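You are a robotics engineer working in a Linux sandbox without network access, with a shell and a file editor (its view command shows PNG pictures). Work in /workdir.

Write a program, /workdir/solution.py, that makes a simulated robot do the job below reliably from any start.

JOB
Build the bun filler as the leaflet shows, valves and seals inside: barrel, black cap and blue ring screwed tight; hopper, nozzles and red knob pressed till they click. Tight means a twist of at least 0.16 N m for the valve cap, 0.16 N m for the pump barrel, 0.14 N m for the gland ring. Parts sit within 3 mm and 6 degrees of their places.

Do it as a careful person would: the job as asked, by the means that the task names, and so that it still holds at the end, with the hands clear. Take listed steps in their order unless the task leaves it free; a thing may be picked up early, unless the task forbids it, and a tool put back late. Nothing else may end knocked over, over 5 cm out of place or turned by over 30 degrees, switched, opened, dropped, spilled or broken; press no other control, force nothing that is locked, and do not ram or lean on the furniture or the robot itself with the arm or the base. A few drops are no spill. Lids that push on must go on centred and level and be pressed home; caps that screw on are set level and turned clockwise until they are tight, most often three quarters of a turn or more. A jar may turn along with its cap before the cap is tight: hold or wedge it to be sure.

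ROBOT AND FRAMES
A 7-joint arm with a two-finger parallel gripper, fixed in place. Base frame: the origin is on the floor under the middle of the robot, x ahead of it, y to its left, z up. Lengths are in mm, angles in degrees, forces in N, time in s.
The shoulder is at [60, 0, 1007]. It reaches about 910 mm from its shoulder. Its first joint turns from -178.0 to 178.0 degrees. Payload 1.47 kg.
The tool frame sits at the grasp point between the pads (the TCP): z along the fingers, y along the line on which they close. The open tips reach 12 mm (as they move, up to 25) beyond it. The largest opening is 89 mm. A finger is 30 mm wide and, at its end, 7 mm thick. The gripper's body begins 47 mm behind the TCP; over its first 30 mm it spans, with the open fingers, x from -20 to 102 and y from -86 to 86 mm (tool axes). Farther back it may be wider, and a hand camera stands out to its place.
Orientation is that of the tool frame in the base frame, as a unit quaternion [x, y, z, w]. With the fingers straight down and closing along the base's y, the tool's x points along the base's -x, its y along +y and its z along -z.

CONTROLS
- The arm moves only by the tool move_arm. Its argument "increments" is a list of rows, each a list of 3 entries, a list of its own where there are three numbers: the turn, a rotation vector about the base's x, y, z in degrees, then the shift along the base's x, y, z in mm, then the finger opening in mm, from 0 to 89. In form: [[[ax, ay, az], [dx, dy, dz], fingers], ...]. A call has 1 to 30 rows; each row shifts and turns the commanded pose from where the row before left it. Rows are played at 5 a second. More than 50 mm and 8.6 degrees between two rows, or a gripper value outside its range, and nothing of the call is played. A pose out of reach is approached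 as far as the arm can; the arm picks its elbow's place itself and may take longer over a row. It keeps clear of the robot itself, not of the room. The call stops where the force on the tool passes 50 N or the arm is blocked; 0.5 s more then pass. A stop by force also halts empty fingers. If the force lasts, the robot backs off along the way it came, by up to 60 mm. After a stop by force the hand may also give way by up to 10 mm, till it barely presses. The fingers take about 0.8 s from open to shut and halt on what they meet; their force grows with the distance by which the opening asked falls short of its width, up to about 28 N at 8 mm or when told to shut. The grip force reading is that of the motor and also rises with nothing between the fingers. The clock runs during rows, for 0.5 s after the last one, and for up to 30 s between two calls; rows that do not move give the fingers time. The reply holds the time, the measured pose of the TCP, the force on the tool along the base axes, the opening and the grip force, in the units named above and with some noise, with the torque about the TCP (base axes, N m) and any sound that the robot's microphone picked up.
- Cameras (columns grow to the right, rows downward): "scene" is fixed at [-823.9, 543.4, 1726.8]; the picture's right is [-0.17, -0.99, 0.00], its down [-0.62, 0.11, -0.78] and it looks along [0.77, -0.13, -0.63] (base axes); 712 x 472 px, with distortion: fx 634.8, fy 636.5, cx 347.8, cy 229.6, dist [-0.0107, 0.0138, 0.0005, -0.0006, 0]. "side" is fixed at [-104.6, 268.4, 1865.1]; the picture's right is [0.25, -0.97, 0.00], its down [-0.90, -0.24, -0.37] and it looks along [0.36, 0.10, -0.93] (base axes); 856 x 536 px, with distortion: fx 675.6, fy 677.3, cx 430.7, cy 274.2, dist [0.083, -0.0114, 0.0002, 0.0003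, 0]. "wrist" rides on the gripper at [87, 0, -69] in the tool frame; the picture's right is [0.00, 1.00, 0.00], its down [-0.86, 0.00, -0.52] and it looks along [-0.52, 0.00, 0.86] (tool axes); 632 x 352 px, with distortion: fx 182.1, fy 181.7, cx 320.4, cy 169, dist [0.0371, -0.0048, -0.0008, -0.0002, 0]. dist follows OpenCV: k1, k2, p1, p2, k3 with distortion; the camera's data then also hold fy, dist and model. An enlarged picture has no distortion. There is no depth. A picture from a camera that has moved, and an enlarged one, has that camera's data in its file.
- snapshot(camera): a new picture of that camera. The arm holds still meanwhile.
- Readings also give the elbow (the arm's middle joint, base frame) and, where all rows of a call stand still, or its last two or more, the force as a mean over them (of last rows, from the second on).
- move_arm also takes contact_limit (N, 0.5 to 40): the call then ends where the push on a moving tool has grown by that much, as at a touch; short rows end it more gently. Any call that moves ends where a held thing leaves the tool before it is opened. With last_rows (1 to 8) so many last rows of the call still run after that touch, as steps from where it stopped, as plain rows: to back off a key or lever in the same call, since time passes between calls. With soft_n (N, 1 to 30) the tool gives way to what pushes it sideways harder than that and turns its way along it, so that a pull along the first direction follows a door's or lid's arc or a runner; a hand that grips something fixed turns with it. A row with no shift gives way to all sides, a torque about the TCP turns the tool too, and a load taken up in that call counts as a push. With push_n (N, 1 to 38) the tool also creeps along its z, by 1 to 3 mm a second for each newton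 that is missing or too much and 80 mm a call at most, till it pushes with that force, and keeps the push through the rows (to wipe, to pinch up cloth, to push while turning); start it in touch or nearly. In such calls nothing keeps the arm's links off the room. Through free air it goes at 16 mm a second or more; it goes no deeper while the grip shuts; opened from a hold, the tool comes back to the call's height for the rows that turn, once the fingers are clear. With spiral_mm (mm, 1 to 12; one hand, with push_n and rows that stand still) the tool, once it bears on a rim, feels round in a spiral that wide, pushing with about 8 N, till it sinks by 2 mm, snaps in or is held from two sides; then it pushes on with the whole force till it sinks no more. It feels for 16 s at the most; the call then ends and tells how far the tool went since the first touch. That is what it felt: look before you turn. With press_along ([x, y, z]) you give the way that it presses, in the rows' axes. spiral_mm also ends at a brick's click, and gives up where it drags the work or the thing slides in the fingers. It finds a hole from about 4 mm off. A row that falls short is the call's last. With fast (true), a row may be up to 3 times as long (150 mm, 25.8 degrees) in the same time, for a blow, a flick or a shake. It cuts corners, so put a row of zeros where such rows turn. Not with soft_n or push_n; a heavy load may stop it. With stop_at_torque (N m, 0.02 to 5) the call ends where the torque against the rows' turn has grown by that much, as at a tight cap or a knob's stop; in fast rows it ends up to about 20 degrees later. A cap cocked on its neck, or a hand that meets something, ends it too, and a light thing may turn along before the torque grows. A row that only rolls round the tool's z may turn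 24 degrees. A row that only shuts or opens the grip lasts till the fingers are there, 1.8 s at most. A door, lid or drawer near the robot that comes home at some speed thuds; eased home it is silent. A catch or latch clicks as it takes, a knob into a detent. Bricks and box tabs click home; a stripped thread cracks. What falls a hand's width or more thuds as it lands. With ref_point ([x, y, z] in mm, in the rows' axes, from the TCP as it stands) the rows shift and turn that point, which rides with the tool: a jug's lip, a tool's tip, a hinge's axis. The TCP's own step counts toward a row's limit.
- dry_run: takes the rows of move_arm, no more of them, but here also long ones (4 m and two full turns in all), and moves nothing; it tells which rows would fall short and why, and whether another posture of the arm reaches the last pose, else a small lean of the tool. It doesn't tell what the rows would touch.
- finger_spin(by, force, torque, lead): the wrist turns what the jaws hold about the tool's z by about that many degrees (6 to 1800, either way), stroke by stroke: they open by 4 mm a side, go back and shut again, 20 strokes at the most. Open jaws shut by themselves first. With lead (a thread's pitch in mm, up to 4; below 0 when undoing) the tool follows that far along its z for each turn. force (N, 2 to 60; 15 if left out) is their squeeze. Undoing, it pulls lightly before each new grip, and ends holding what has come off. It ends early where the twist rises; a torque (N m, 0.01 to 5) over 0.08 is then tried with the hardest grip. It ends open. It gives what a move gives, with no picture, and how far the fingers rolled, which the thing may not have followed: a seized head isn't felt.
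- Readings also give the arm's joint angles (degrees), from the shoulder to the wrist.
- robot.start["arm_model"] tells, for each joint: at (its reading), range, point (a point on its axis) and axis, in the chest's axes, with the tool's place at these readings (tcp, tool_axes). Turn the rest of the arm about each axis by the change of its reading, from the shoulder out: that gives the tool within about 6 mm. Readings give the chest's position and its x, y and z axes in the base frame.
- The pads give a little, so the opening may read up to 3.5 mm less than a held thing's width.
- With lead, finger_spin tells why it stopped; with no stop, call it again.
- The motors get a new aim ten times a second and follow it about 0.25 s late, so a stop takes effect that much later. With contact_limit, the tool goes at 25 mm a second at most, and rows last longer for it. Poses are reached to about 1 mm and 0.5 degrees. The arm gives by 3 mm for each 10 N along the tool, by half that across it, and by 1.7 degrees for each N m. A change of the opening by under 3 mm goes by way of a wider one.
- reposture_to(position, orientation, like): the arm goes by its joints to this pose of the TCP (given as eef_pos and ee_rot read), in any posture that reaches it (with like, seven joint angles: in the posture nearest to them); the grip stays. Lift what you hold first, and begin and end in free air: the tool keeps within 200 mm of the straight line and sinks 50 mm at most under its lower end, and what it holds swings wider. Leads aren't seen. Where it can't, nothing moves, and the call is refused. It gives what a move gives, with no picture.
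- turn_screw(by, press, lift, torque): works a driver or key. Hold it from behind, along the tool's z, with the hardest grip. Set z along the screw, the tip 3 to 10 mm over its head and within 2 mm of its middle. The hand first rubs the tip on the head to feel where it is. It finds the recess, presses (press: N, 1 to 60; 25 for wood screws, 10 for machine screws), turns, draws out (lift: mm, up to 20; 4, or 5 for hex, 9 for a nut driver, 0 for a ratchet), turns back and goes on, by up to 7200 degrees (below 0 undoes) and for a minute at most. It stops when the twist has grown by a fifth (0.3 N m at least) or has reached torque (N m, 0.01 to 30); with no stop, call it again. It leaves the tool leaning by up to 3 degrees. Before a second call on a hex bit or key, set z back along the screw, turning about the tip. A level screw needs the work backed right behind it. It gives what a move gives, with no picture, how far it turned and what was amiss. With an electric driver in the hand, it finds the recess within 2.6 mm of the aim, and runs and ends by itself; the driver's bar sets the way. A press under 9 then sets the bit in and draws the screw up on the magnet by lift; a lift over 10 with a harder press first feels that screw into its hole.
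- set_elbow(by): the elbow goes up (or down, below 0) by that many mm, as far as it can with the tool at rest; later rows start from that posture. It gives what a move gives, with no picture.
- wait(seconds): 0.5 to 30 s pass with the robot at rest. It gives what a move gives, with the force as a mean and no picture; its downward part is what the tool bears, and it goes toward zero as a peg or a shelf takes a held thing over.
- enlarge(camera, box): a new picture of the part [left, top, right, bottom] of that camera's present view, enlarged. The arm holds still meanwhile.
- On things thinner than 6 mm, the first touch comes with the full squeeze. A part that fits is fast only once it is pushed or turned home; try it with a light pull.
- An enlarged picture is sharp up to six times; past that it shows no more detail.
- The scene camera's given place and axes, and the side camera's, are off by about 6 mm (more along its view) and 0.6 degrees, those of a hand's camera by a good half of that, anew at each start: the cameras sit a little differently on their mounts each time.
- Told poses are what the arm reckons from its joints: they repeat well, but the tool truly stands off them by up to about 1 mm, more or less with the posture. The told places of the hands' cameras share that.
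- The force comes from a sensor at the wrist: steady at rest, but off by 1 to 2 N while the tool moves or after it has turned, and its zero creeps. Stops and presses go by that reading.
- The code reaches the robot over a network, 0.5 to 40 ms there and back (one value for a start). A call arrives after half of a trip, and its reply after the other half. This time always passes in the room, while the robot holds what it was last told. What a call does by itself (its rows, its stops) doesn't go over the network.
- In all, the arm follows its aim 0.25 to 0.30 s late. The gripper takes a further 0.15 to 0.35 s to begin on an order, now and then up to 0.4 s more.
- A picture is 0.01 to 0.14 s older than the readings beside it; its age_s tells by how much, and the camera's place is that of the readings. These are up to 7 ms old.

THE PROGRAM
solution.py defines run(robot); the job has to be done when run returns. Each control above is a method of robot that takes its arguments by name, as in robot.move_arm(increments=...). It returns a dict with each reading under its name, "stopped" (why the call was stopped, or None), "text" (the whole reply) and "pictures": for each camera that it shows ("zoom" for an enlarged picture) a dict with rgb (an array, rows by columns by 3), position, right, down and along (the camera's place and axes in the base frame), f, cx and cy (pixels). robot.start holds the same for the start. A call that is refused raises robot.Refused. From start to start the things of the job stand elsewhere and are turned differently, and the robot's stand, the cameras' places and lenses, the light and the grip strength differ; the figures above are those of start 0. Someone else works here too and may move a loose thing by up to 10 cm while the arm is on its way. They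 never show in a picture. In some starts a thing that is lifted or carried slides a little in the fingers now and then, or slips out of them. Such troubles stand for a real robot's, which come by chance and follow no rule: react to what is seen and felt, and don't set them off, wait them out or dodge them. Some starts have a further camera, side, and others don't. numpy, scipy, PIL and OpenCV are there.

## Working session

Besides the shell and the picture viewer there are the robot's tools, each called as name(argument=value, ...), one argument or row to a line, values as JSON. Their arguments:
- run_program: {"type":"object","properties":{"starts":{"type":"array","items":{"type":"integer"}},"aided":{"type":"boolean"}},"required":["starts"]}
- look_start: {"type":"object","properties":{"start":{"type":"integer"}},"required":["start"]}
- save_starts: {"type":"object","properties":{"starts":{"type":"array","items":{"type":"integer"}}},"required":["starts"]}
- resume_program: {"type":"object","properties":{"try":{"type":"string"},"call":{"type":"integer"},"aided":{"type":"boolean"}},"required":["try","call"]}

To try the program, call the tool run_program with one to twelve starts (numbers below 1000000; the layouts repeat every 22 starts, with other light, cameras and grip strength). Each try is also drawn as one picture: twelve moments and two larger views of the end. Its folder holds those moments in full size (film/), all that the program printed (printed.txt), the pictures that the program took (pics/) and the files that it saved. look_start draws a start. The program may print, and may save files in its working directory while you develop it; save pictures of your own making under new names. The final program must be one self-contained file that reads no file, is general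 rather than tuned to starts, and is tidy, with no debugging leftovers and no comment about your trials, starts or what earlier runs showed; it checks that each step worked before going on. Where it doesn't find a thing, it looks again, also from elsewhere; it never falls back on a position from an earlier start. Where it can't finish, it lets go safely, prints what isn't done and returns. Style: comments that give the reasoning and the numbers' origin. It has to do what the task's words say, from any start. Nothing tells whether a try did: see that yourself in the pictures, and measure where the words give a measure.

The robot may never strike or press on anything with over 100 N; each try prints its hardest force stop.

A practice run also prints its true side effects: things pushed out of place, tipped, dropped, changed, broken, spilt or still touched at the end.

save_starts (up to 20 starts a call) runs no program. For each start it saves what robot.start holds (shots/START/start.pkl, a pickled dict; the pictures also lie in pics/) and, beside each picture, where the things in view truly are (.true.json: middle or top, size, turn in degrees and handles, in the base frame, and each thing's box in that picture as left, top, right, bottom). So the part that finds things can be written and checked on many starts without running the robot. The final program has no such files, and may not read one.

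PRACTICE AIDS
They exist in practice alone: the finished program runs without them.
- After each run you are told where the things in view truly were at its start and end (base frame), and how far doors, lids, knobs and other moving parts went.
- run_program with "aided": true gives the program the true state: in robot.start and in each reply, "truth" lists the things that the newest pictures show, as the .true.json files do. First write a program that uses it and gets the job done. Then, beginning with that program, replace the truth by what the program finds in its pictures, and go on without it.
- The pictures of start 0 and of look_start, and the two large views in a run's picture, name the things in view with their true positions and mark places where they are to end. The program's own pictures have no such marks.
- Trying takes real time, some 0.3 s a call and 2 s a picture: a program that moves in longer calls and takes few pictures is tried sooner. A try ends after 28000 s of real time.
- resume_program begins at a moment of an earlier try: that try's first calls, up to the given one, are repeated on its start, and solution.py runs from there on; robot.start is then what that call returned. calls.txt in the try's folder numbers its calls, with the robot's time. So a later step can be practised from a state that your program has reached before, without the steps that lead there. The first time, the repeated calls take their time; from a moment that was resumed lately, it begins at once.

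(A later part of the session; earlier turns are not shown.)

```bash
cd /workdir && ls runs | tail -8 && for s in 44 45 46 57; do echo == $s; ./Q 026_start$s | cut -c1-220 | head -40; done; grep -n "def tumble" -A45 dev/trace.py
```

```text
024_start125
024_start128
024_start129
025_start122
026_start44
026_start45
026_start46
026_start57
== 44
77 > find_parts ('hopper',[([-53,708,795],0,0.79)]) cpu 8.1
77 > find_parts ('lid',[([127,570,764],0,0.88)]) cpu 5.8
77 > find_parts ('blue ring',[([460,67,754],17,0.78)]) cpu 2.3
77 > find_parts ('red knob',[([648,436,752],2,0.69)]) cpu 2
77 > find_parts ('seal',[([48,516,757],2,0.79),([-4,577,757],1,0.63)]) cpu 1.9
77 > find_parts ('barrel',[([255,265,783],0,0.68)]) cpu 1.6
77 > find_parts ('piston',[([594,242,810],0,0.63)]) cpu 1.5
77 > find_parts ('valve',[([387,76,757],1,0.75),([625,156,765],0,0.66)]) cpu 1.6
77 > find_parts ('black cap',[([611,104,763],1,0.69)]) cpu 5.2
77 > find_parts ('nozzle',[([579,-26,746],96,0.71),([270,198,776],0,0.65)]) cpu 12.4
77 ==== STEP 0 lid
85 fit#9 inspect lid score 0.82 foot [126.8,570,748] tilt 0.2 ERR [-0,-0.8,1.1] true tilt 0
85 > find_parts ('nozzle',[([523,44,777],120,0.39)]) cpu 2.2
85 > to_seat p0 w26 tilt 0 g[0,0,41.9] c0 take [83,574,790,-0,0,0] o42 c0 put [64,568,942,-0,0,0] o42 c0 cpu 0.5
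101 . move_a 14 [247.1,544.4,1000.1] F [-0.1,0.2,0.4] w 80.1 0 !! heard: thud
101 PRINT At the lid: DEV DROP.
109 fit#13 inspect lid score 0.13 foot [285.6,528.3,737.5] tilt 8.4 ERR [89.7,-38.2,-9.6] true tilt 0
109 fit#14 inspect lid score 0.16 foot [288.8,521.4,746] tilt 23.7 ERR [94.5,-39.9,-2.2] true tilt 0
109 fit#15 inspect lid score 0.19 foot [286.4,522.1,746.3] tilt 20.4 ERR [96.2,-50.2,-1.6] true tilt 0
109 > find_parts ('lid',[([234,557,789],176,0.23)]) cpu 2.9
109 PRINT The lid isn't where it was; looking for it.
115 > find_parts ('lid',[([194,567,764],1,0.88)]) cpu 0.4
123 fit#16 inspect lid score 0.80 foot [194,567.1,747.9] tilt 0.2 ERR [0.2,-0.8,1] true tilt 0
123 > to_seat p0 w26 tilt 0 g[0,0,41.9] c0 take [77,583,790,-0,0,0] o42 c0 put [64,568,942,-0,0,0] o42 c0 cpu 0
136 PRINT At the lid: DEV DROP.
144 fit#19 inspect lid score 0.11 foot [290.6,533.3,741.1] tilt 4.1 ERR [98.6,-34.3,-5.9] true tilt 0
144 fit#20 inspect lid score 0.17 foot [291.2,523.6,748.1] tilt 29.2 ERR [102.7,-36.7,-0.9] true tilt 0
144 fit#21 inspect lid score 0.20 foot [296.9,532.6,744.7] tilt 27.1 ERR [103.4,-42.4,-4] true tilt 0
144 fit#22 inspect lid score 0.23 foot [290.6,517.4,745.7] tilt 7.8 ERR [101.5,-49.3,-1.4] true tilt 0
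144 > find_parts ('lid',[([248,553,794],87,0.25)]) cpu 2.8
144 PRINT The lid isn't where it was; looking for it.
150 > find_parts ('lid',[([191,567,764],1,0.88)]) cpu 0.4
158 fit#23 inspect lid score 0.82 foot [190.6,567,748.1] tilt 0.2 ERR [-0.3,-0.9,1.2] true tilt 0
158 > to_seat p0 w26 tilt 0 g[0,0,41.9] c0 take [77,582,790,-0,0,0] o42 c0 put [64,568,942,0,0,0] o42 c0 cpu 0
158 READY lid ERR [-0.3,-0.9,1.2] true tilt 0
161 PRINT The bun filler is built.
== 45
77 > find_parts ('hopper',[([221,835,794],0,0.77)]) cpu 7.9
77 > find_parts ('lid',[([165,551,765],0,0.87)]) cpu 5.7
77 > find_parts ('blue ring',[([635,39,748],2,0.75)]) cpu 2.1
77 > find_parts ('red knob',[([572,266,759],1,0.74)]) cpu 1.8
77 > find_parts ('seal',[([87,495,758],4,0.79),([34,555,758],2,0.72)]) cpu 1.9
77 > find_parts ('barrel',[([282,302,783],0,0.68)]) cpu 1.4
77 > find_parts ('piston',[([638,283,810],0,0.7)]) cpu 1.5
77 > find_parts ('valve',[([721,433,758],1,0.68),([562,185,765],0,0.67)]) cpu 1.7
77 > find_parts ('black cap',[([457,115,755],0,0.78)]) cpu 5.6
77 > find_parts ('nozzle',[([702,270,783],1,0.67),([517,273,783],0,0.61)]) cpu 1.4
77 ==== STEP 0 lid
85 fit#9 inspect lid score 0.80 foot [165.3,550.4,748.3] tilt 0.1 ERR [1,-1.3,1.6] true tilt 0
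85 > to_seat p0 w26 tilt 0 g[0,0,41.9] c0 take [79,561,790,0,-0,0] o42 c0 put [47,493,943,0,0,0] o42 c0.1 cpu 0.5
98 PRINT At the lid: DEV DROP.
106 fit#11 inspect lid score 0.04 foot [208.5,543.1,739.1] tilt 5.7 ERR [-89.4,8.4,-24.7] true tilt 128
106 > find_parts ('lid',[([264,538,815],103,0.13)]) cpu 0.5
106 fit#12 inspect lid score 0.21 foot [255.5,550.2,815.3] tilt 101.3 ERR [-32.8,4.6,31.9] true tilt 128
106 PRINT The lid isn't where it was; looking for it.
112 > find_parts ('lid',[([300,531,777],127,0.56)]) cpu 3.9
120 fit#14 inspect lid score 0.51 foot [293.9,542.7,789.2] tilt 128.3 ERR [1,-2.3,-1.2] true tilt 128
120 > find_parts ('lid',[([301,532,781],127,0.62)]) cpu 2.1
120 > to_seat None cpu 0
120 > aside None cpu 0.4
120 > aside p90 w10 tilt 30 g[63.5,0,4.8] c1.9 take [62,586,833,-25,43,-1] o26 c2.3 put [76,473,801,-27,-54,27] o26 c3 cpu 3.1
150 fit#17 inspect lid score 0.14 foot [218.5,421.2,764.7] tilt 30 ERR [7.7,-8.8,23.8] true tilt 0
150 fit#18 inspect lid score 0.81 foot [217.9,423.7,740.6] tilt 0.2 ERR [0.6,-1,1.9] true tilt 0
150 > find_parts ('lid',[([218,424,757],0,0.89)]) cpu 0.2
150 > to_seat p0 w26 tilt 0 g[0,0,41.9] c0 take [70,452,782,0,-0,0] o42 c0 put [47,494,943,0,0,0] o42 c0.1 cpu 0
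166 PRINT At the lid: DEV DROP.
174 fit#20 inspect lid score 0.08 foot [284.1,536.5,738.8] tilt 5.4 ERR [51.6,-13.4,-8] true tilt 0
174 fit#21 inspect lid score 0.11 foot [293.2,535.8,737.3] tilt 23.7 ERR [65.7,-18.4,-10.8] true tilt 0
174 > find_parts ('lid',[([232,548,765],1,0.88)]) cpu 0.2
174 fit#22 inspect lid score 0.81 foot [231.9,548,748.7] tilt 0.3 ERR [0.7,-0.8,2] true tilt 0
174 > to_seat p0 w26 tilt 0 g[0,0,41.9] c0 take [73,574,791,-0,0,0] o42 c0 put [47,494,943,0,0,0] o42 c0.1 cpu 0
174 READY lid ERR [0.7,-0.8,2] true tilt 0
177 PRINT The bun filler is built.
== 46
77 > find_parts ('hopper',[([215,791,795],0,0.79)]) cpu 6.3
77 > find_parts ('lid',[([202,580,765],0,0.88)]) cpu 5.7
77 > find_parts ('blue ring',[([574,-6,749],2,0.74)]) cpu 2.3
77 > find_parts ('red knob',[([520,398,751],0,0.72)]) cpu 2.1
77 > find_parts ('seal',[([103,532,758],3,0.77),([51,593,758],5,0.71)]) cpu 1.9
77 > find_parts ('barrel',[([668,115,792],0,0.72)]) cpu 1.4
77 > find_parts ('piston',[([665,274,810],0,0.65)]) cpu 1.3
77 > find_parts ('valve',[([505,54,758],0,0.7),([725,272,765],1,0.59)]) cpu 1.8
77 > find_parts ('black cap',[([548,198,763],1,0.68)]) cpu 5.7
77 > find_parts ('nozzle',[([423,361,776],0,0.61),([542,138,783],1,0.59)]) cpu 1.3
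77 ==== STEP 0 lid
85 fit#9 inspect lid score 0.77 foot [202.5,579.5,748.5] tilt 0.2 ERR [-1.3,-0.3,1.6] true tilt 0
85 > to_seat p0 w26 tilt 0 g[0,0,41.9] c0 take [76,597,790,-0,0,0] o42 c0 put [63,427,943,-0,0,0] o42 c0.4 cpu 0.5
98 . move_a 2 [229.8,464.4,939.7] F [-0.4,-0.2,0.9] w 79.7 0.2 !! heard: thud
100 PRINT At the lid: DEV DROP.
108 fit#12 inspect lid score 0.07 foot [266.7,451.2,739.7] tilt 1.9 ERR [45.6,-36.1,-5.2] true tilt 4
108 fit#13 inspect lid score 0.13 foot [273.3,446,746] tilt 14.9 ERR [56.1,-44,0.5] true tilt 4
108 > find_parts ('lid',[([220,488,763],4,0.86)]) cpu 0.2
108 fit#14 inspect lid score 0.76 foot [218.8,488.8,745.6] tilt 3.5 ERR [-1.3,0.4,0.7] true tilt 4
108 > to_seat p0 w26 tilt 0 g[0,0,41.9] c0 take [72,513,787,-3,3,-1] o42 c0.2 put [63,427,943,-0,0,0] o42 c0.4 cpu 0.2
124 . move_a 14 [202.6,488.5,1000.7] F [0.1,-0.4,-0.5] w 79.7 0.1 !! heard: thud
124 PRINT At the lid: DEV DROP.
132 fit#17 inspect lid score 0.06 foot [241.4,478.9,745.3] tilt 3.6 ERR [75.6,-22.9,-1.6] true tilt 0
132 fit#18 inspect lid score 0.09 foot [243.3,479.8,760.8] tilt 27.4 ERR [84.3,-24.2,12] true tilt 0
132 > find_parts ('lid',[([192,494,792],95,0.2)]) cpu 1.7
132 fit#19 inspect lid score 0.16 foot [208.2,491.2,791.2] tilt 93.1 ERR [25.9,-8,26.9] true tilt 0
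132 PRINT The lid isn't where it was; looking for it.
138 > find_parts ('lid',[([165,501,765],1,0.86)]) cpu 0.3
146 fit#20 inspect lid score 0.77 foot [164.3,500.4,748.4] tilt 0.4 ERR [-1.5,-0.3,1.5] true tilt 0
146 > to_seat p0 w26 tilt 0 g[0,0,41.9] c0 take [78,511,790,-0,0,0] o42 c0 put [63,427,943,0,0,0] o42 c0.4 cpu 0.1
146 READY lid ERR [-1.5,-0.3,1.5] true tilt 0
149 PRINT The bun filler is built.
== 57
77 > find_parts ('hopper',[([110,766,803],0,0.77)]) cpu 6.9
77 > find_parts ('lid',[([271,681,765],0,0.86)]) cpu 4.8
77 > find_parts ('blue ring',[([576,295,757],0,0.75)]) cpu 2.5
77 > find_parts ('red knob',[([580,154,760],1,0.73)]) cpu 1.9
77 > find_parts ('seal',[([99,618,758],3,0.81),([167,576,758],3,0.76)]) cpu 1.6
77 > find_parts ('barrel',[([654,221,792],0,0.75)]) cpu 1.2
77 > find_parts ('piston',[([631,341,811],0,0.68)]) cpu 1.1
77 > find_parts ('valve',[([577,463,766],0,0.73),([653,100,758],1,0.7)]) cpu 1.5
77 > find_parts ('black cap',[([541,92,755],0,0.74)]) cpu 4
77 > find_parts ('nozzle',[([672,301,784],1,0.65),([379,210,746],98,0.56)]) cpu 8.9
77 ==== STEP 0 lid
85 fit#9 inspect lid score 0.79 foot [271.3,681.5,748.7] tilt 0.3 ERR [-1,0.5,1.7] true tilt 0
85 > to_seat p0 w26 tilt 0 g[0,0,41.9] c0 take [73,714,791,-0,0,0] o42 c0 put [54,500,943,0,0,0] o42 c0.1 cpu 0.5
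98 PRINT At the lid: DEV DROP.
106 fit#11 inspect lid score 0.07 foot [267,565.8,742.1] tilt 6.9 ERR [-55.9,24.4,3] true tilt 0
106 fit#12 inspect lid score 0.10 foot [264.8,570.7,736.4] tilt 17.6 ERR [-64.2,32.7,-3.4] true tilt 0
106 > find_parts ('lid',[([323,541,758],1,0.85)]) cpu 0.2
106 fit#13 inspect lid score 0.82 foot [323.5,540.8,740.6] tilt 0.3 ERR [-0.9,0.8,1.6] true tilt 0
106 > to_seat p0 w26 tilt 0 g[0,0,41.9] c0 take [64,602,783,0,-0,0] o42 c0 put [54,500,943,0,0,0] o42 c0.1 cpu 0
121 . move_a 14 [303.4,515.5,1000.2] F [-0.1,0,0.1] w 80.1 0 !! heard: thud
121 PRINT At the lid: DEV DROP.
129 fit#16 inspect lid score 0.06 foot [335.7,500.3,738.7] tilt 11.2 ERR [69.2,-28.1,-5.6] true tilt 5
129 fit#17 inspect lid score 0.08 foot [336.4,504.1,759.1] tilt 7 ERR [65.1,-23.7,15] true tilt 5
129 > find_parts ('lid',[([271,530,747],165,0.46)]) cpu 2.3
129 fit#18 inspect lid score 0.31 foot [274.2,528,761.8] tilt 167.8 ERR [1.3,0.9,-14.9] true tilt 5
129 PRINT The lid isn't where it was; looking for it.
135 > find_parts ('lid',[([269,527,762],6,0.87)]) cpu 0.4
143 fit#19 inspect lid score 0.81 foot [267.6,528.3,745.3] tilt 5.2 ERR [-0.5,0.4,1.2] true tilt 5
143 > to_seat p0 w26 tilt 0 g[0,0,41.9] c0 take [68,567,787,1,5,-1] o42 c0.3 put [54,500,943,-0,0,0] o42 c0.1 cpu 0
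143 READY lid ERR [-0.5,0.4,1.2] true tilt 5
146 PRINT The bun filler is built.
162:def tumble(n=1):
163-    """dev only: the step's part is taken and let go, steeply tilted, beside the base; then only readied"""
164-    class Ready(Exception): pass
165-    cnt={}; mount0=Builder.mount_part
166-    def mount(s,part,step,plan,on):
167-        arm=s.arm; k=cnt[step.name]=cnt.get(step.name,0)+1
168-        if k>n: _L('READY',part.kind.name,_err(part)); s.room.loose.sort(key=lambda t:t is part); raise Ready
169-        s.take(part,plan.grasp,plan.take); s.lift(); rng=np.random.default_rng(int(abs(s.room.base.foot[0])*1000)+k)
170-        az,r,*_=to_polar(s.room.base.frame)
171-        goal=from_polar([az+rng.uniform(10,22),min(r+rng.uniform(0,60),600),TABLE+200,0,rng.choice([-1,1])*rng.uniform(95,105),0])
172-        s.travel_over(from_polar([*to_polar(goal)[:2],TABLE+260,0,0,0])); arm.play(arm.rows(polar_path(arm.tool,goal))+[arm.row()])
173-        arm.set_fingers(80); arm.play([arm.row()]*2); f=arm.tool@s.in_hand; s.held=None; part.frame=pose([*f[:2,3],TABLE])
174-        arm.play(arm.rows(polar_path(arm.tool,from_polar([*to_polar(goal)[:2],TABLE+260,0,0,0])))); raise Mishap('DEV DROP')
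175-    Builder.mount_part=mount; do=Builder.do
176-    def do2(s,step):
177-        try: return do(s,step)
178-        except Ready: return True
179-    Builder.do=do2
```

```bash
cd /workdir && wc -l src/*.py && cat build.sh && cat src/a_head.py
```

```text
   204 src/a_head.py
   134 src/b_shapes.py
   230 src/c_arm.py
   370 src/d_vision.py
   172 src/e_room.py
   287 src/f_plan.py
    25 src/g_steps.py
   426 src/h_handler.py
   225 src/i_build.py
  2073 total
#!/bin/bash
# ./build.sh final | ./build.sh [python lines appended after the trace]
cd /workdir
if [ "$1" = final ]; then cat src/*.py > solution.py; else { cat src/*.py dev/trace.py; echo "$1"; } > solution.py; fi
python -m py_compile solution.py && rm -rf __pycache__ && wc -l solution.py
"""Builds the bun filler."""

import re
from collections import namedtuple
from contextlib import suppress
from functools import lru_cache
from itertools import dropwhile, islice, product

import cv2
import numpy as np
from scipy.spatial import ConvexHull, cKDTree
from scipy.spatial.transform import Rotation

# ----------------------------------------------------------------------------------------
# Geometry. Lengths are mm, angles degrees, poses 4 x 4 matrices.
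# ----------------------------------------------------------------------------------------

UP = np.array([0.0, 0.0, 1.0])
norm = np.linalg.norm


def unit(v):
    v = np.asarray(v, float)
    return v / np.maximum(norm(v, axis=-1, keepdims=True), 1e-12)


def wrap(angle):
    return (angle + 180.0) % 360.0 - 180.0


def level(azimuth):
    """The horizontal unit vector of that azimuth."""
    return np.array([np.cos(np.radians(azimuth)), np.sin(np.radians(azimuth)), 0.0])


def azimuth_of(v):
    return float(np.degrees(np.arctan2(v[1], v[0])))


def angle_between(a, b):
    return float(np.degrees(np.arccos(np.clip(unit(a) @ unit(b), -1, 1))))


def turn(vector):
    """Rotation matrix of a rotation vector."""
    return cv2.Rodrigues(np.radians(np.asarray(vector, float)))[0]


def turn_vector(matrix):
    return Rotation.from_matrix(matrix[:3, :3]).as_rotvec(degrees=True)


def swing(a, b):
    """The least rotation that takes direction a to direction b."""
    return turn(unit(np.cross(a, b)) * angle_between(a, b))


def pose(position=(0, 0, 0), rotation=None):
    result = np.eye(4)
    result[:3, 3] = position
    if rotation is not None:
        result[:3, :3] = rotation
    return result


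def inverse(frame):
    return pose(-frame[:3, :3].T @ frame[:3, 3], frame[:3, :3].T)


def apply(frame, points):
    return np.asarray(points, float) @ frame[:3, :3].T + frame[:3, 3]


def shifted(frame, shift):
    return pose(frame[:3, 3] + shift, frame[:3, :3])


def turned_about(point, rotation):
    """The motion that turns things about a point."""
    return pose(point - rotation @ point, rotation)


def within_hull(corners, points, margin=0.0):
    """Which points lie, seen from above, inside the convex hull of the corners or a margin round it."""
    sides = ConvexHull(corners[:, :2]).equations
    return np.all([points[:, :2] @ side[:2] + side[2] < margin for side in sides], 0)


class Lathe:
    """A solid of revolution about an upright axis, given by its section as (radius, height)."""

    def __init__(self, section, at=(0, 0)):
        self.section = np.array(section, float)
        self.at = np.array([at[0], at[1], 0.0])

    def lines(self, eye, spacing):
        """Points and tangents of its circular edges and of its outline as seen from the eye."""
        eye = eye - self.at
        points, tangents = [], []
        for r, z in self.section[self.section[:, 0] > 0]:
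            a = np.linspace(0, 2 * np.pi, max(8, int(2 * np.pi * r / spacing)), endpoint=False)
            points.append(np.stack([r * np.cos(a), r * np.sin(a), np.full(len(a), z)], 1))
            tangents.append(np.stack([-np.sin(a), np.cos(a), 0 * a], 1))
        for (r0, z0), (r1, z1) in zip(self.section, np.roll(self.section, -1, 0)):
            if z1 - z0 < 2:
                continue
            # A cone's outline runs where its tangent plane passes through the eye.
            cosine = (r0 + (r1 - r0) * (eye[2] - z0) / (z1 - z0)) / max(norm(eye[:2]), 1e-6)
            if abs(cosine) >= 1:
                continue
            count = max(1, int((z1 - z0) / spacing))
            s = (np.arange(count)[:, None] + 0.5) / count
            for side in (-1, 1):
                out = level(azimuth_of(eye) + side * np.degrees(np.arccos(cosine)))
                start, end = r0 * out + z0 * UP, r1 * out + z1 * UP
                points.append(start + s * (end - start))
                tangents.append(np.tile(unit(end - start), (count, 1)))
        return np.vstack(points) + self.at, np.vstack(tangents)

    def hides(self, points, rays):
        """Whether the solid lies across each ray (unit length, from a point toward the eye)."""
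        p = (points - self.at)[:, None, :]
        d = rays[:, None, :]
        (r0, z0), (r1, z1) = self.section.T, np.roll(self.section, -1, 0).T
        dr, dz = r1 - r0, np.where(z1 == z0, 1e-3, z1 - z0)
        # Each piece of the section sweeps the cone r dz = r0 dz + dr (z - z0).
        m, n = r0 * dz + dr * (p[..., 2] - z0), dr * d[..., 2]
        a = dz ** 2 * (d[..., :2] ** 2).sum(-1) - n * n + 1e-15
        b = dz ** 2 * (p[..., :2] * d[..., :2]).sum(-1) - m * n
        c = dz ** 2 * (p[..., :2] ** 2).sum(-1) - m * m
        square = b * b - a * c
        hidden = np.zeros(len(points), bool)
        for sign in (-1, 1):
            t = (-b + sign * np.sqrt(np.maximum(square, 0))) / a
            s = (p[..., 2] + t * d[..., 2] - z0) / dz
            hidden |= ((square > 0) & (t > 0.3) & (s >= 0) & (s <= 1)).any(1)
        return hidden

    def skin(self, spacing):
        """Points all over its surface."""
        points = []
        for a, b in zip(self.section, np.roll(self.section, -1, 0)):
            for r, z in np.linspace(a, b, int(norm(b - a) / spacing) + 1, endpoint=False):
                t = np.linspace(0, 2 * np.pi, int(2 * np.pi * r / spacing) + 1, endpoint=False)
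                points.append(np.stack([r * np.cos(t), r * np.sin(t), np.full(len(t), z)], 1))
        return np.vstack(points) + self.at

    def distance(self, points):
        """Distance of points from the solid, below 0 inside."""
        p = np.stack([norm((points - self.at)[:, :2], axis=1), points[:, 2]], 1)[:, None] - self.section
        side = np.roll(self.section, -1, 0) - self.section
        along = np.clip((p * side).sum(2) / (side * side).sum(1), 0, 1)
        gap = norm(p - along[..., None] * side, axis=2).min(1)
        # From inside, a way straight outward crosses the section's outline an odd number of times.
        s = p[..., 1] / np.where(side[:, 1] == 0, 1e-9, side[:, 1])
        crossed = ((p[..., 1] >= 0) != (p[..., 1] >= side[:, 1])) & (s * side[:, 0] > p[..., 0])
        return np.where(crossed.sum(1) % 2, -gap, gap)


class Box:
    """A block between two corners; it answers the same questions as a Lathe."""

    def __init__(self, low, high):
        self.low, self.high = np.minimum(low, high) * 1.0, np.maximum(low, high) * 1.0

    def lines(self, eye, spacing):
        points, tangents = [], []
        size = self.high - self.low
        for k in range(3):
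            count = max(1, int(size[k] / spacing))
            s = (np.arange(count) + 0.5) / count
            for i, j in ((0, 0), (0, 1), (1, 0), (1, 1)):
                points.append(self.low + size * np.roll(np.stack([s, 0 * s + i, 0 * s + j], 1), k, 1))
                tangents.append(np.tile(np.eye(3)[k], (count, 1)))
        return np.vstack(points), np.vstack(tangents)

    def hides(self, points, rays):
        rays = np.where(np.abs(rays) < 1e-9, 1e-9, rays)
        a, b = (self.low - points) / rays, (self.high - points) / rays
        return np.maximum(a, b).min(1) - np.maximum(np.minimum(a, b).max(1), 0) > 0.3

    def skin(self, spacing):
        axes = [np.linspace(a, b, int((b - a) / spacing) + 2) for a, b in zip(self.low, self.high)]
        grid = np.stack(np.meshgrid(*axes), -1).reshape(-1, 3)
        return grid[((grid == self.low) | (grid == self.high)).any(1)]

    def distance(self, points):
        d = np.maximum(self.low - points, points - self.high)
        return norm(np.maximum(d, 0), axis=1) + np.minimum(d.max(1), 0)


def hidden_by(solids, points, eye):
    rays = unit(eye - points)
    hidden = np.zeros(len(points), bool)
    for solid in solids:
        hidden |= solid.hides(points, rays)
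    return hidden


def visible_lines(solids, eye, spacing):
    """The edges of a shape (a list of solids) that the eye sees, all in the shape's frame."""
    points, tangents = map(np.vstack, zip(*(solid.lines(eye, spacing) for solid in solids)))
    seen = ~hidden_by(solids, points, eye)
    return points[seen], tangents[seen]
```

```bash
cd /workdir && cat src/f_plan.py src/g_steps.py
```

```text
# ----------------------------------------------------------------------------------------
# Planning how to hold a part, so that the hand fits both where it is and where it is to go.
# ----------------------------------------------------------------------------------------

BACK_OFF = 45.0  # the hand comes and goes along its fingers over this length
CLEAR = 2.9  # the least distance that the hand keeps from all that it doesn't grip
HAND_SPAN = 110.0  # the hand with its camera stands out this far from the tool's axis
PITCHES = (0, 3, 6, -6, 12, -12, 20, -20, 30, -30, 40, -40, 50, 60, 68, 90, 110, 125, 135)

Grasp = namedtuple("Grasp", "cost pitch width frame")  # frame: the tool in the part's frame
Access = namedtuple("Access", "cost tool opening part")  # how the open hand gets at a part
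Plan = namedtuple("Plan", "grasp take put")

# Taken by its flange, a lying hopper would swing mouth down. In these grasps, from the foot's
# side, the pads' edges also bear on its cone, 23 mm from the flange, and prop it.
FLANGE = 44.6
CRADLES = [Grasp(20 + k, pitch, FLANGE,
                 pose(12.7 * UP, pointing_down(0, pitch)) @ pose((8, 0, past - tip_reach(FLANGE))))
           for k, (pitch, past) in enumerate(((105, 14), (100, 10), (95, 7.5)))]
# Mouth down, it is taken by its foot; there the fingertips bear on the flange and prop it.
BY_THE_FOOT = Grasp(0, 180, 35.2, pose((9 - tip_reach(35.2)) * UP))

# Upside down, these two are too wide to be turned all the way. They are stood on their rims at
# this tilt, at least 15 degrees past the balance, and sink down the rest as the hand leaves.
TIPPED = {LID: 30, HOPPER: 113}

# The shut hand, with the lowest edge of its tips at the origin.
POKES = [Grasp(0, pitch, 0, pose(rotation=pointing_down(0, pitch)) @ pose((16 * np.sign(pitch), 0, -tip_reach(0))))
         for pitch in (0, 20, -20, 40)]


def keeps_off(kind, frame, width):
    """Whether, in a grasp, nothing of the hand but the pads touches the part."""
    hand = apply(frame, hand_points(round(width + 2.4)))
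    return kind.solids[0].distance(hand[kind.bounds.distance(hand) < 1]).min(initial=1) > 0.6


@lru_cache(maxsize=None)
def grasps(kind):
    """The ways to hold a part with the fingers closing square to its axis, the firmest first."""
    ways = CRADLES * (kind is HOPPER)
    for pitch, (low, high, widths, side, handicap) in product(PITCHES, kind.holds):
        heights, widths = np.linspace(low, high, 30), np.linspace(*np.broadcast_to(widths, 2), 30)
        rotation, options = pointing_down(0, pitch), []
        corners = np.array([[-16, 0, 0], [16, 0, 0]]) @ rotation.T
        onward, centred = np.copysign(1, pitch), abs(corners[0, 0])
        lying = resting(kind, *(kind.lying or (90, kind.girth)), 0) @ pose(rotation=turn(90 * onward * UP))
        # A grasp is set by how far down the part the tips' corners reach and how far past its
        # axis. The ground limits the first where the part stands, the second where it lies.
        for bottom in np.unique([-4, 1, 2.2, abs(low) / 2, low, low + 3, (low + high) / 2]):
            at_axis = np.array([-onward * centred, side, bottom - corners[:, 2].min()])
            deepest = (apply(lying, at_axis + corners)[:, 2].min() - 1.7) * (abs(pitch) >= 30)
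            for past in np.unique([min(deepest, 7), min(deepest, 12), 7, 12, 20, 30, centred, 1.6 * centred]):
                tips = at_axis + [onward * past, 0, 0]
                x, _, z = ((np.outer(heights, UP) + [0, side, 0] - tips) @ rotation).T
                held = (abs(x) < 15) & (z < 0.01) & (z > -35)
                firmness = min(held.mean() * (high - low) / min(high - low, 18), 1)
                if past < 4 or firmness < 0.45 or bottom < low and abs(pitch) < 20:
                    continue
                width = widths[held].max()
                frame = pose(tips, rotation) @ pose((0, 0, -tip_reach(width)))
                if keeps_off(kind, frame, width):
                    cost = (handicap + abs(pitch) / 10 + 4 * (1 - firmness) + abs(x[held].mean()) / 12
                            + abs(bottom - low) / 30)
                    marks = [cost, -bottom, min(past - deepest, 1)]
                    options.append((marks, Grasp(cost, pitch, width, frame)))
        kept = []  # a grasp is of no use if another is as good in all three respects
        for marks, grasp in sorted(options, key=lambda option: option[0]):
            if not any(np.all(np.less_equal(other, marks)) for other in kept):
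                kept.append(marks)
                ways.append(grasp)
    return sorted(ways, key=lambda grasp: grasp.cost)


@lru_cache(maxsize=None)
def makeshifts(kind):
    """Ways to pinch a part anywhere, across its axis or end to end, to get it out of a corner."""
    if kind is HOPPER:  # too heavy for that
        return [BY_THE_FOOT]
    heights = np.linspace(3, kind.height - 3, int(kind.height / 15) + 1 + (kind.height > 10))
    places = [(pitch, pose(height * UP, pointing_down(0, pitch)))
              for pitch in range(-165, 181, 15) for height in heights]
    places += [(90, pose((kind.girth - 9, 0, 0), pointing_down(side) @ turn([side, 0, 0]))) for side in (90, -90)]
    ways = []
    for (pitch, place), side, past in product(places, (0, 11, -11), (9, 4.5)):
        tips = place @ pose((side, 0, past))
        skin = apply(inverse(tips), kind.skin)
        skin = skin[Box((-16, -60, -41), (16, 60, 0)).distance(skin) < 0]
        low, high = skin[:, 1].min(), skin[:, 1].max()
        frame = tips @ pose((0, (low + high) / 2, -tip_reach(min(high - low, WIDE))))
        # Each pad has to bear with its face, 3 mm or more from its edges.
        faced = skin[(abs(skin[:, 0]) < 13) & (skin[:, 2] < -3)]
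        bearing = [faced[abs(faced[:, 1] - y) < 0.5] for y in (low, high)]
        if high - low < 50 and all(map(len, bearing)) and keeps_off(kind, frame, high - low):
            lever = (np.vstack(bearing).mean(0) - apply(inverse(tips), kind.middle))[::2]
            ways.append(Grasp(norm(lever) / 25 + abs(side) / 20 + (9 - past) / 5, pitch, high - low, frame))
    return sorted(ways, key=lambda grasp: grasp.cost)


def suits(grasp, fixing):
    """Whether a part can be mounted in a grasp. To screw, the wrist must roll about its axis."""
    if fixing == "screw":
        return grasp.pitch == 0 and abs(grasp.frame[0, 3]) < 0.1
    return abs(grasp.pitch) <= 30


def steady(grasp, part):
    """Whether a grasp holds a part against its weight. Only the hopper is heavy enough to swing."""
    cradled = any(grasp is cradle for cradle in CRADLES)
    return grasp.width != FLANGE or cradled == (part.axis[2] < 0.95)


def backed_off(tool, by=BACK_OFF):
    return tool @ pose((0, 0, -by))


def squared_up(frame):
    """A round part's frame, turned about its own axis so that its y is level."""
    axis = frame[:3, 2]
    y = unit(np.cross(axis, frame[:3, 3] - SHOULDER) if abs(axis[2]) > 0.9999 else np.cross(UP, axis))
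    return pose(frame[:3, 3], np.stack([np.cross(y, axis), y, axis], 1))


class Planner:
    """Chooses grasps that the arm can reach and for which the hand has room."""

    def __init__(self, arm, room):
        self.arm, self.room = arm, room
        self.refused = []  # poses to which the robot found no way

    def strain(self, tool):
        """How awkward a pose is for the arm; infinite where it can't get there."""
        posture = self.arm.posture(tool)
        if posture is None or any(norm((tool - other)[:3, 3]) < 60 and norm(turn_vector(tool @ inverse(other))) < 25
                                  for other in self.refused):
            return np.inf
        joints, points = posture
        # The forearm and the wrist's housing are up to 85 mm thick about their axes.
        if self.room.clearance(np.linspace(points[3], points[4], 4), enough=85) < 85:
            return np.inf
        # With the upper arm leaning back the shoulder spins round; near the end of the roll
        # the elbow swings out.
        return max(8 - joints[1], 0) / 40 + abs(joints[6]) / 150 + max(abs(joints[6]) - 140, 0) / 15

    def access(self, part, grasp, left_out):
        """The best turn about a part's axis at which the open hand can come to a grasp, or None."""
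        if not steady(grasp, part):
            return None
        best, squared = None, squared_up(part.frame)
        tools = [squared @ pose(rotation=turn(roll * UP)) @ grasp.frame for roll in range(0, 360, 10)]
        tools = [tool for tool in tools if tool[2, 2] < -0.3]  # any flatter, the wrist would meet the table
        rolls = [abs(to_polar(tool)[3]) / 150 + abs(tool[2, 1]) * 3 for tool in tools]
        for least, tool in sorted(zip(rolls, tools), key=lambda pair: pair[0]):
            if best and least >= best.cost:
                break
            if self.room.clearance(apply(tool, hand_points(round(grasp.width))), left_out, 4) < CLEAR:
                continue
            strain = self.strain(backed_off(tool))
            if np.isinf(strain) or np.isinf(self.strain(tool)):
                continue
            way = [backed_off(tool, by) for by in (0, 12, 28, BACK_OFF)]
            way += [shifted(tool, 30 * UP), shifted(way[-1], 40 * UP), shifted(way[-1], 90 * UP)]
            tips = apply(tool, [[0, 0, tip_reach(grasp.width) - 5]])
            blind = not in_sight(tips, (way[3] @ CAMERA)[:3, 3], self.room.others(*left_out))[0]
            for gap in (8, 4):
                opening = round(grasp.width + 2 * gap)
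                cost = strain + blind + abs(tool[2, 1]) * 3 + (8 - gap) / 8
                for frame in way:
                    clearance = self.room.clearance(apply(frame, hand_points(opening)), left_out, 12)
                    cost += (12 - clearance) / 20
                    if clearance < CLEAR or best and cost >= best.cost:
                        break
                else:
                    best = Access(cost, tool, opening, part)
        return best

    def transfer(self, part, goals, choice):
        """The best of some grasps to take a part and put it in one of the poses, or None."""
        best, least = None, np.inf
        for grasp in choice:
            if grasp.cost > least or best and grasp.cost > best.grasp.cost + 0.75:
                break
            take = self.access(part, grasp, [part])
            for goal in goals if take else ():
                put = self.access(Thing(part.kind, goal), grasp, [part])
                if put and grasp.cost + take.cost + put.cost < least:
                    best, least = Plan(grasp, take, put), grasp.cost + take.cost + put.cost
                    break
        return best

    def to_seat(self, part, seated, fixing):
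        """The way from where a part is straight to its place on the filler, or None."""
        choice = (grasp for grasp in grasps(part.kind) if suits(grasp, fixing)
                  and (fixing != "screw" or self.fits_at(seated, grasp, fixing, [part])))
        return self.transfer(part, [seated.frame], choice)

    def fits_at(self, seated, grasp, fixing, left_out):
        """Whether the hand has room to mount a part; to screw it, it must have room all round."""
        put = self.access(seated, grasp, left_out)
        return put and all(
            self.room.clearance(apply(put.tool @ pose(rotation=turn(roll * UP)), hand_points(put.opening)),
                                left_out, 4) > CLEAR for roll in range(0, 360 * (fixing == "screw"), 15))

    def hindrances(self, part, seated, fixing):
        """What to move when a part can't go straight to its seat, the most promising first, and where to."""
        def neighbours(thing):
            gaps = {other: norm((other.middle - thing.middle)[:2]) - other.kind.girth
                    for other in self.room.loose if other is not part}
            return [(other, self.room.free_spots(other, thing.middle, HAND_SPAN + other.kind.girth + 10))
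                    for other in sorted(gaps, key=gaps.get)[:2] if gaps[other] < HAND_SPAN]

        if any(self.fits_at(seated, grasp, fixing, [part]) for grasp in grasps(part.kind) if suits(grasp, fixing)):
            return [(part, self.room.free_spots(part))] + neighbours(part)
        return neighbours(seated)

    def laid_down(self, part, tilt, spots):
        """Poses in which a part has room on the spots at that tilt."""
        height = -apply(resting(part.kind, tilt, 0, 0), part.kind.skin)[:, 2].min()
        # With its top more or less toward the robot it is the easiest to stand up from there.
        for spot, skew in product(spots, (70, -70, 100, -100, 30, -30)):
            goal = shifted(resting(part.kind, tilt, height, azimuth_of(spot - SHOULDER) + 90 + skew), spot)
            if self.room.clearance(apply(goal, part.kind.skin) + 3 * UP, [part], 3) > 1:
                yield goal

    def aside(self, part, spots, anyhow):
        """The way to stand a part on one of the spots or, failing that, to lay it down handier there.

        anyhow: in a makeshift grasp, and if need be tilted as it is.
        """
        kind = part.kind
        choice = list(dropwhile(lambda grasp: not self.access(part, grasp, [part]),
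                                makeshifts(kind) if anyhow else grasps(kind)))
        plan = self.transfer(part, [pose(spot) for spot in spots], [grasp for grasp in choice if abs(grasp.pitch) < 90])
        if choice and not plan and kind.lying:
            handy = (goal for goal in self.laid_down(part, kind.lying[0], spots)
                     if any(self.access(Thing(kind, goal), grasp, [part])
                            for grasp in grasps(kind) if 30 <= grasp.pitch < 90))
            plan = self.transfer(part, list(islice(handy, 10)), choice)
        if not plan and anyhow:
            tilt = TIPPED.get(kind, angle_between(part.axis, UP))
            plan = self.transfer(part, list(self.laid_down(part, tilt, spots)), choice)
        return plan

    def poke(self, part, point, way):
        """A pose with the shut fingertips on a part, over a point, that is free to go a way; or None."""
        skin = apply(part.frame, part.kind.skin)
        top = skin[norm((skin - point)[:, :2], axis=1) < 16, 2].max(initial=0)
        for poke in POKES:
            access = self.access(Thing(part.kind, pose([*point[:2], top])), poke, [part])
            if access and self.strain(shifted(access.tool, way)) < np.inf:
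                hand = apply(access.tool, hand_points(0))
                if self.room.clearance(np.vstack([hand + way / 2, hand + way]), [part], 4) > CLEAR:
                    return access.tool
        return None

    def rockings(self, lid):
        """Points that, pressed down, rock a lid on its knob so that the hand gets at its raised side."""
        knob, options = apply(lid.frame, LID.height * UP), []
        for azimuth in range(0, 360, 20):
            frame = resting(LID, 153, 34.3, azimuth + 90)  # so it rests on its knob and its rim
            frame = shifted(frame, [*(knob - apply(frame, LID.height * UP))[:2], *self.room.ground(knob[None])])
            if self.room.clearance(apply(frame, LID.skin) + BOARD * UP, [lid], 1) > 0:
                ways = (self.access(Thing(LID, frame), grasp, [lid]) for grasp in makeshifts(LID) if grasp.width < 12)
                options += [(access.cost, azimuth) for access in islice(filter(None, ways), 1)]
        return [lid.foot + 45 * level(azimuth) for _, azimuth in sorted(options)]

    def shove(self, part):
        """For a part that no grasp gets at: a pose to press on it from, and a way to drag it; or None."""
        for point in self.rockings(part) if part.kind is LID and part.axis[2] < -0.8 else ():
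            tool = self.poke(part, point, -30 * UP)
            if tool is not None:
                return tool, np.zeros(3)
        # It is dragged into the open and toward the middle of the arm's reach.
        ways = np.array([length * level(azimuth) for length in (25, 50, 90) for azimuth in range(0, 360, 20)])
        ways = ways[(norm(ways, axis=1) < 2 * part.kind.radius) & within_hull(self.room.table, part.middle + ways, -100)]
        worth = (np.minimum(self.room.roominess(part, part.middle + ways), 150)
                 - abs(norm((part.middle + ways - SHOULDER)[:, :2], axis=1) - 560) / 2)
        skin = apply(part.frame, part.kind.skin) + 3 * UP
        at_first = self.room.clearance(skin, [part], 0)
        for way in ways[np.argsort(-worth)]:
            if self.room.clearance(np.vstack([skin + k / 4 * way for k in (1, 2, 3, 4)]), [part], 0) >= at_first:
                tool = self.poke(part, part.middle, way)
                if tool is not None:
                    return tool, way
        return None


# ----------------------------------------------------------------------------------------
# The leaflet's steps, in its order. Heights are those of the part's foot over the table:
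# entry, where it meets what it goes onto; rest, down to where the hand lowers it freely;
# seat, where it ends. The fingers don't fit into the sockets, so the inlet valve and the
# seals are let go with the tips on the rim and slide down the last centimetre in the bore.
# ----------------------------------------------------------------------------------------

Step = namedtuple("Step", "name kind port entry rest seat fixing")
STEPS = [
    Step("inlet valve", VALVE, INLET, 72, 48, 38, "drop"),
    Step("outlet valve", VALVE, OUTLET, 62, 38.5, 38, "drop"),
    Step("black cap", CAP, OUTLET, 74, 60, 52, "screw"),
    Step("hopper seal", SEAL, INLET, 74, 73.3, 56, "drop"),
    Step("barrel seal", SEAL, PUMP, 54, 55.3, 38, "drop"),
    Step("barrel", BARREL, PUMP, 54, 50, 44, "screw"),
    Step("piston", PISTON, PUMP, 134, 44.5, 44, "drop"),
    Step("blue ring", GLAND, PUMP, 169, 130, 124, "screw"),
    Step("red knob", KNOB, PUMP, 169, 165, 160, "click"),
    Step("hopper", HOPPER, INLET, 74, 68, 62, "click"),
    Step("lid", LID, INLET, 172, 166, 164, "press"),
    Step("first nozzle", NOZZLE, SPIGOTS[0], 42, 37, 30, "click"),
    Step("second nozzle", NOZZLE, SPIGOTS[1], 42, 37, 30, "click"),
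]
```

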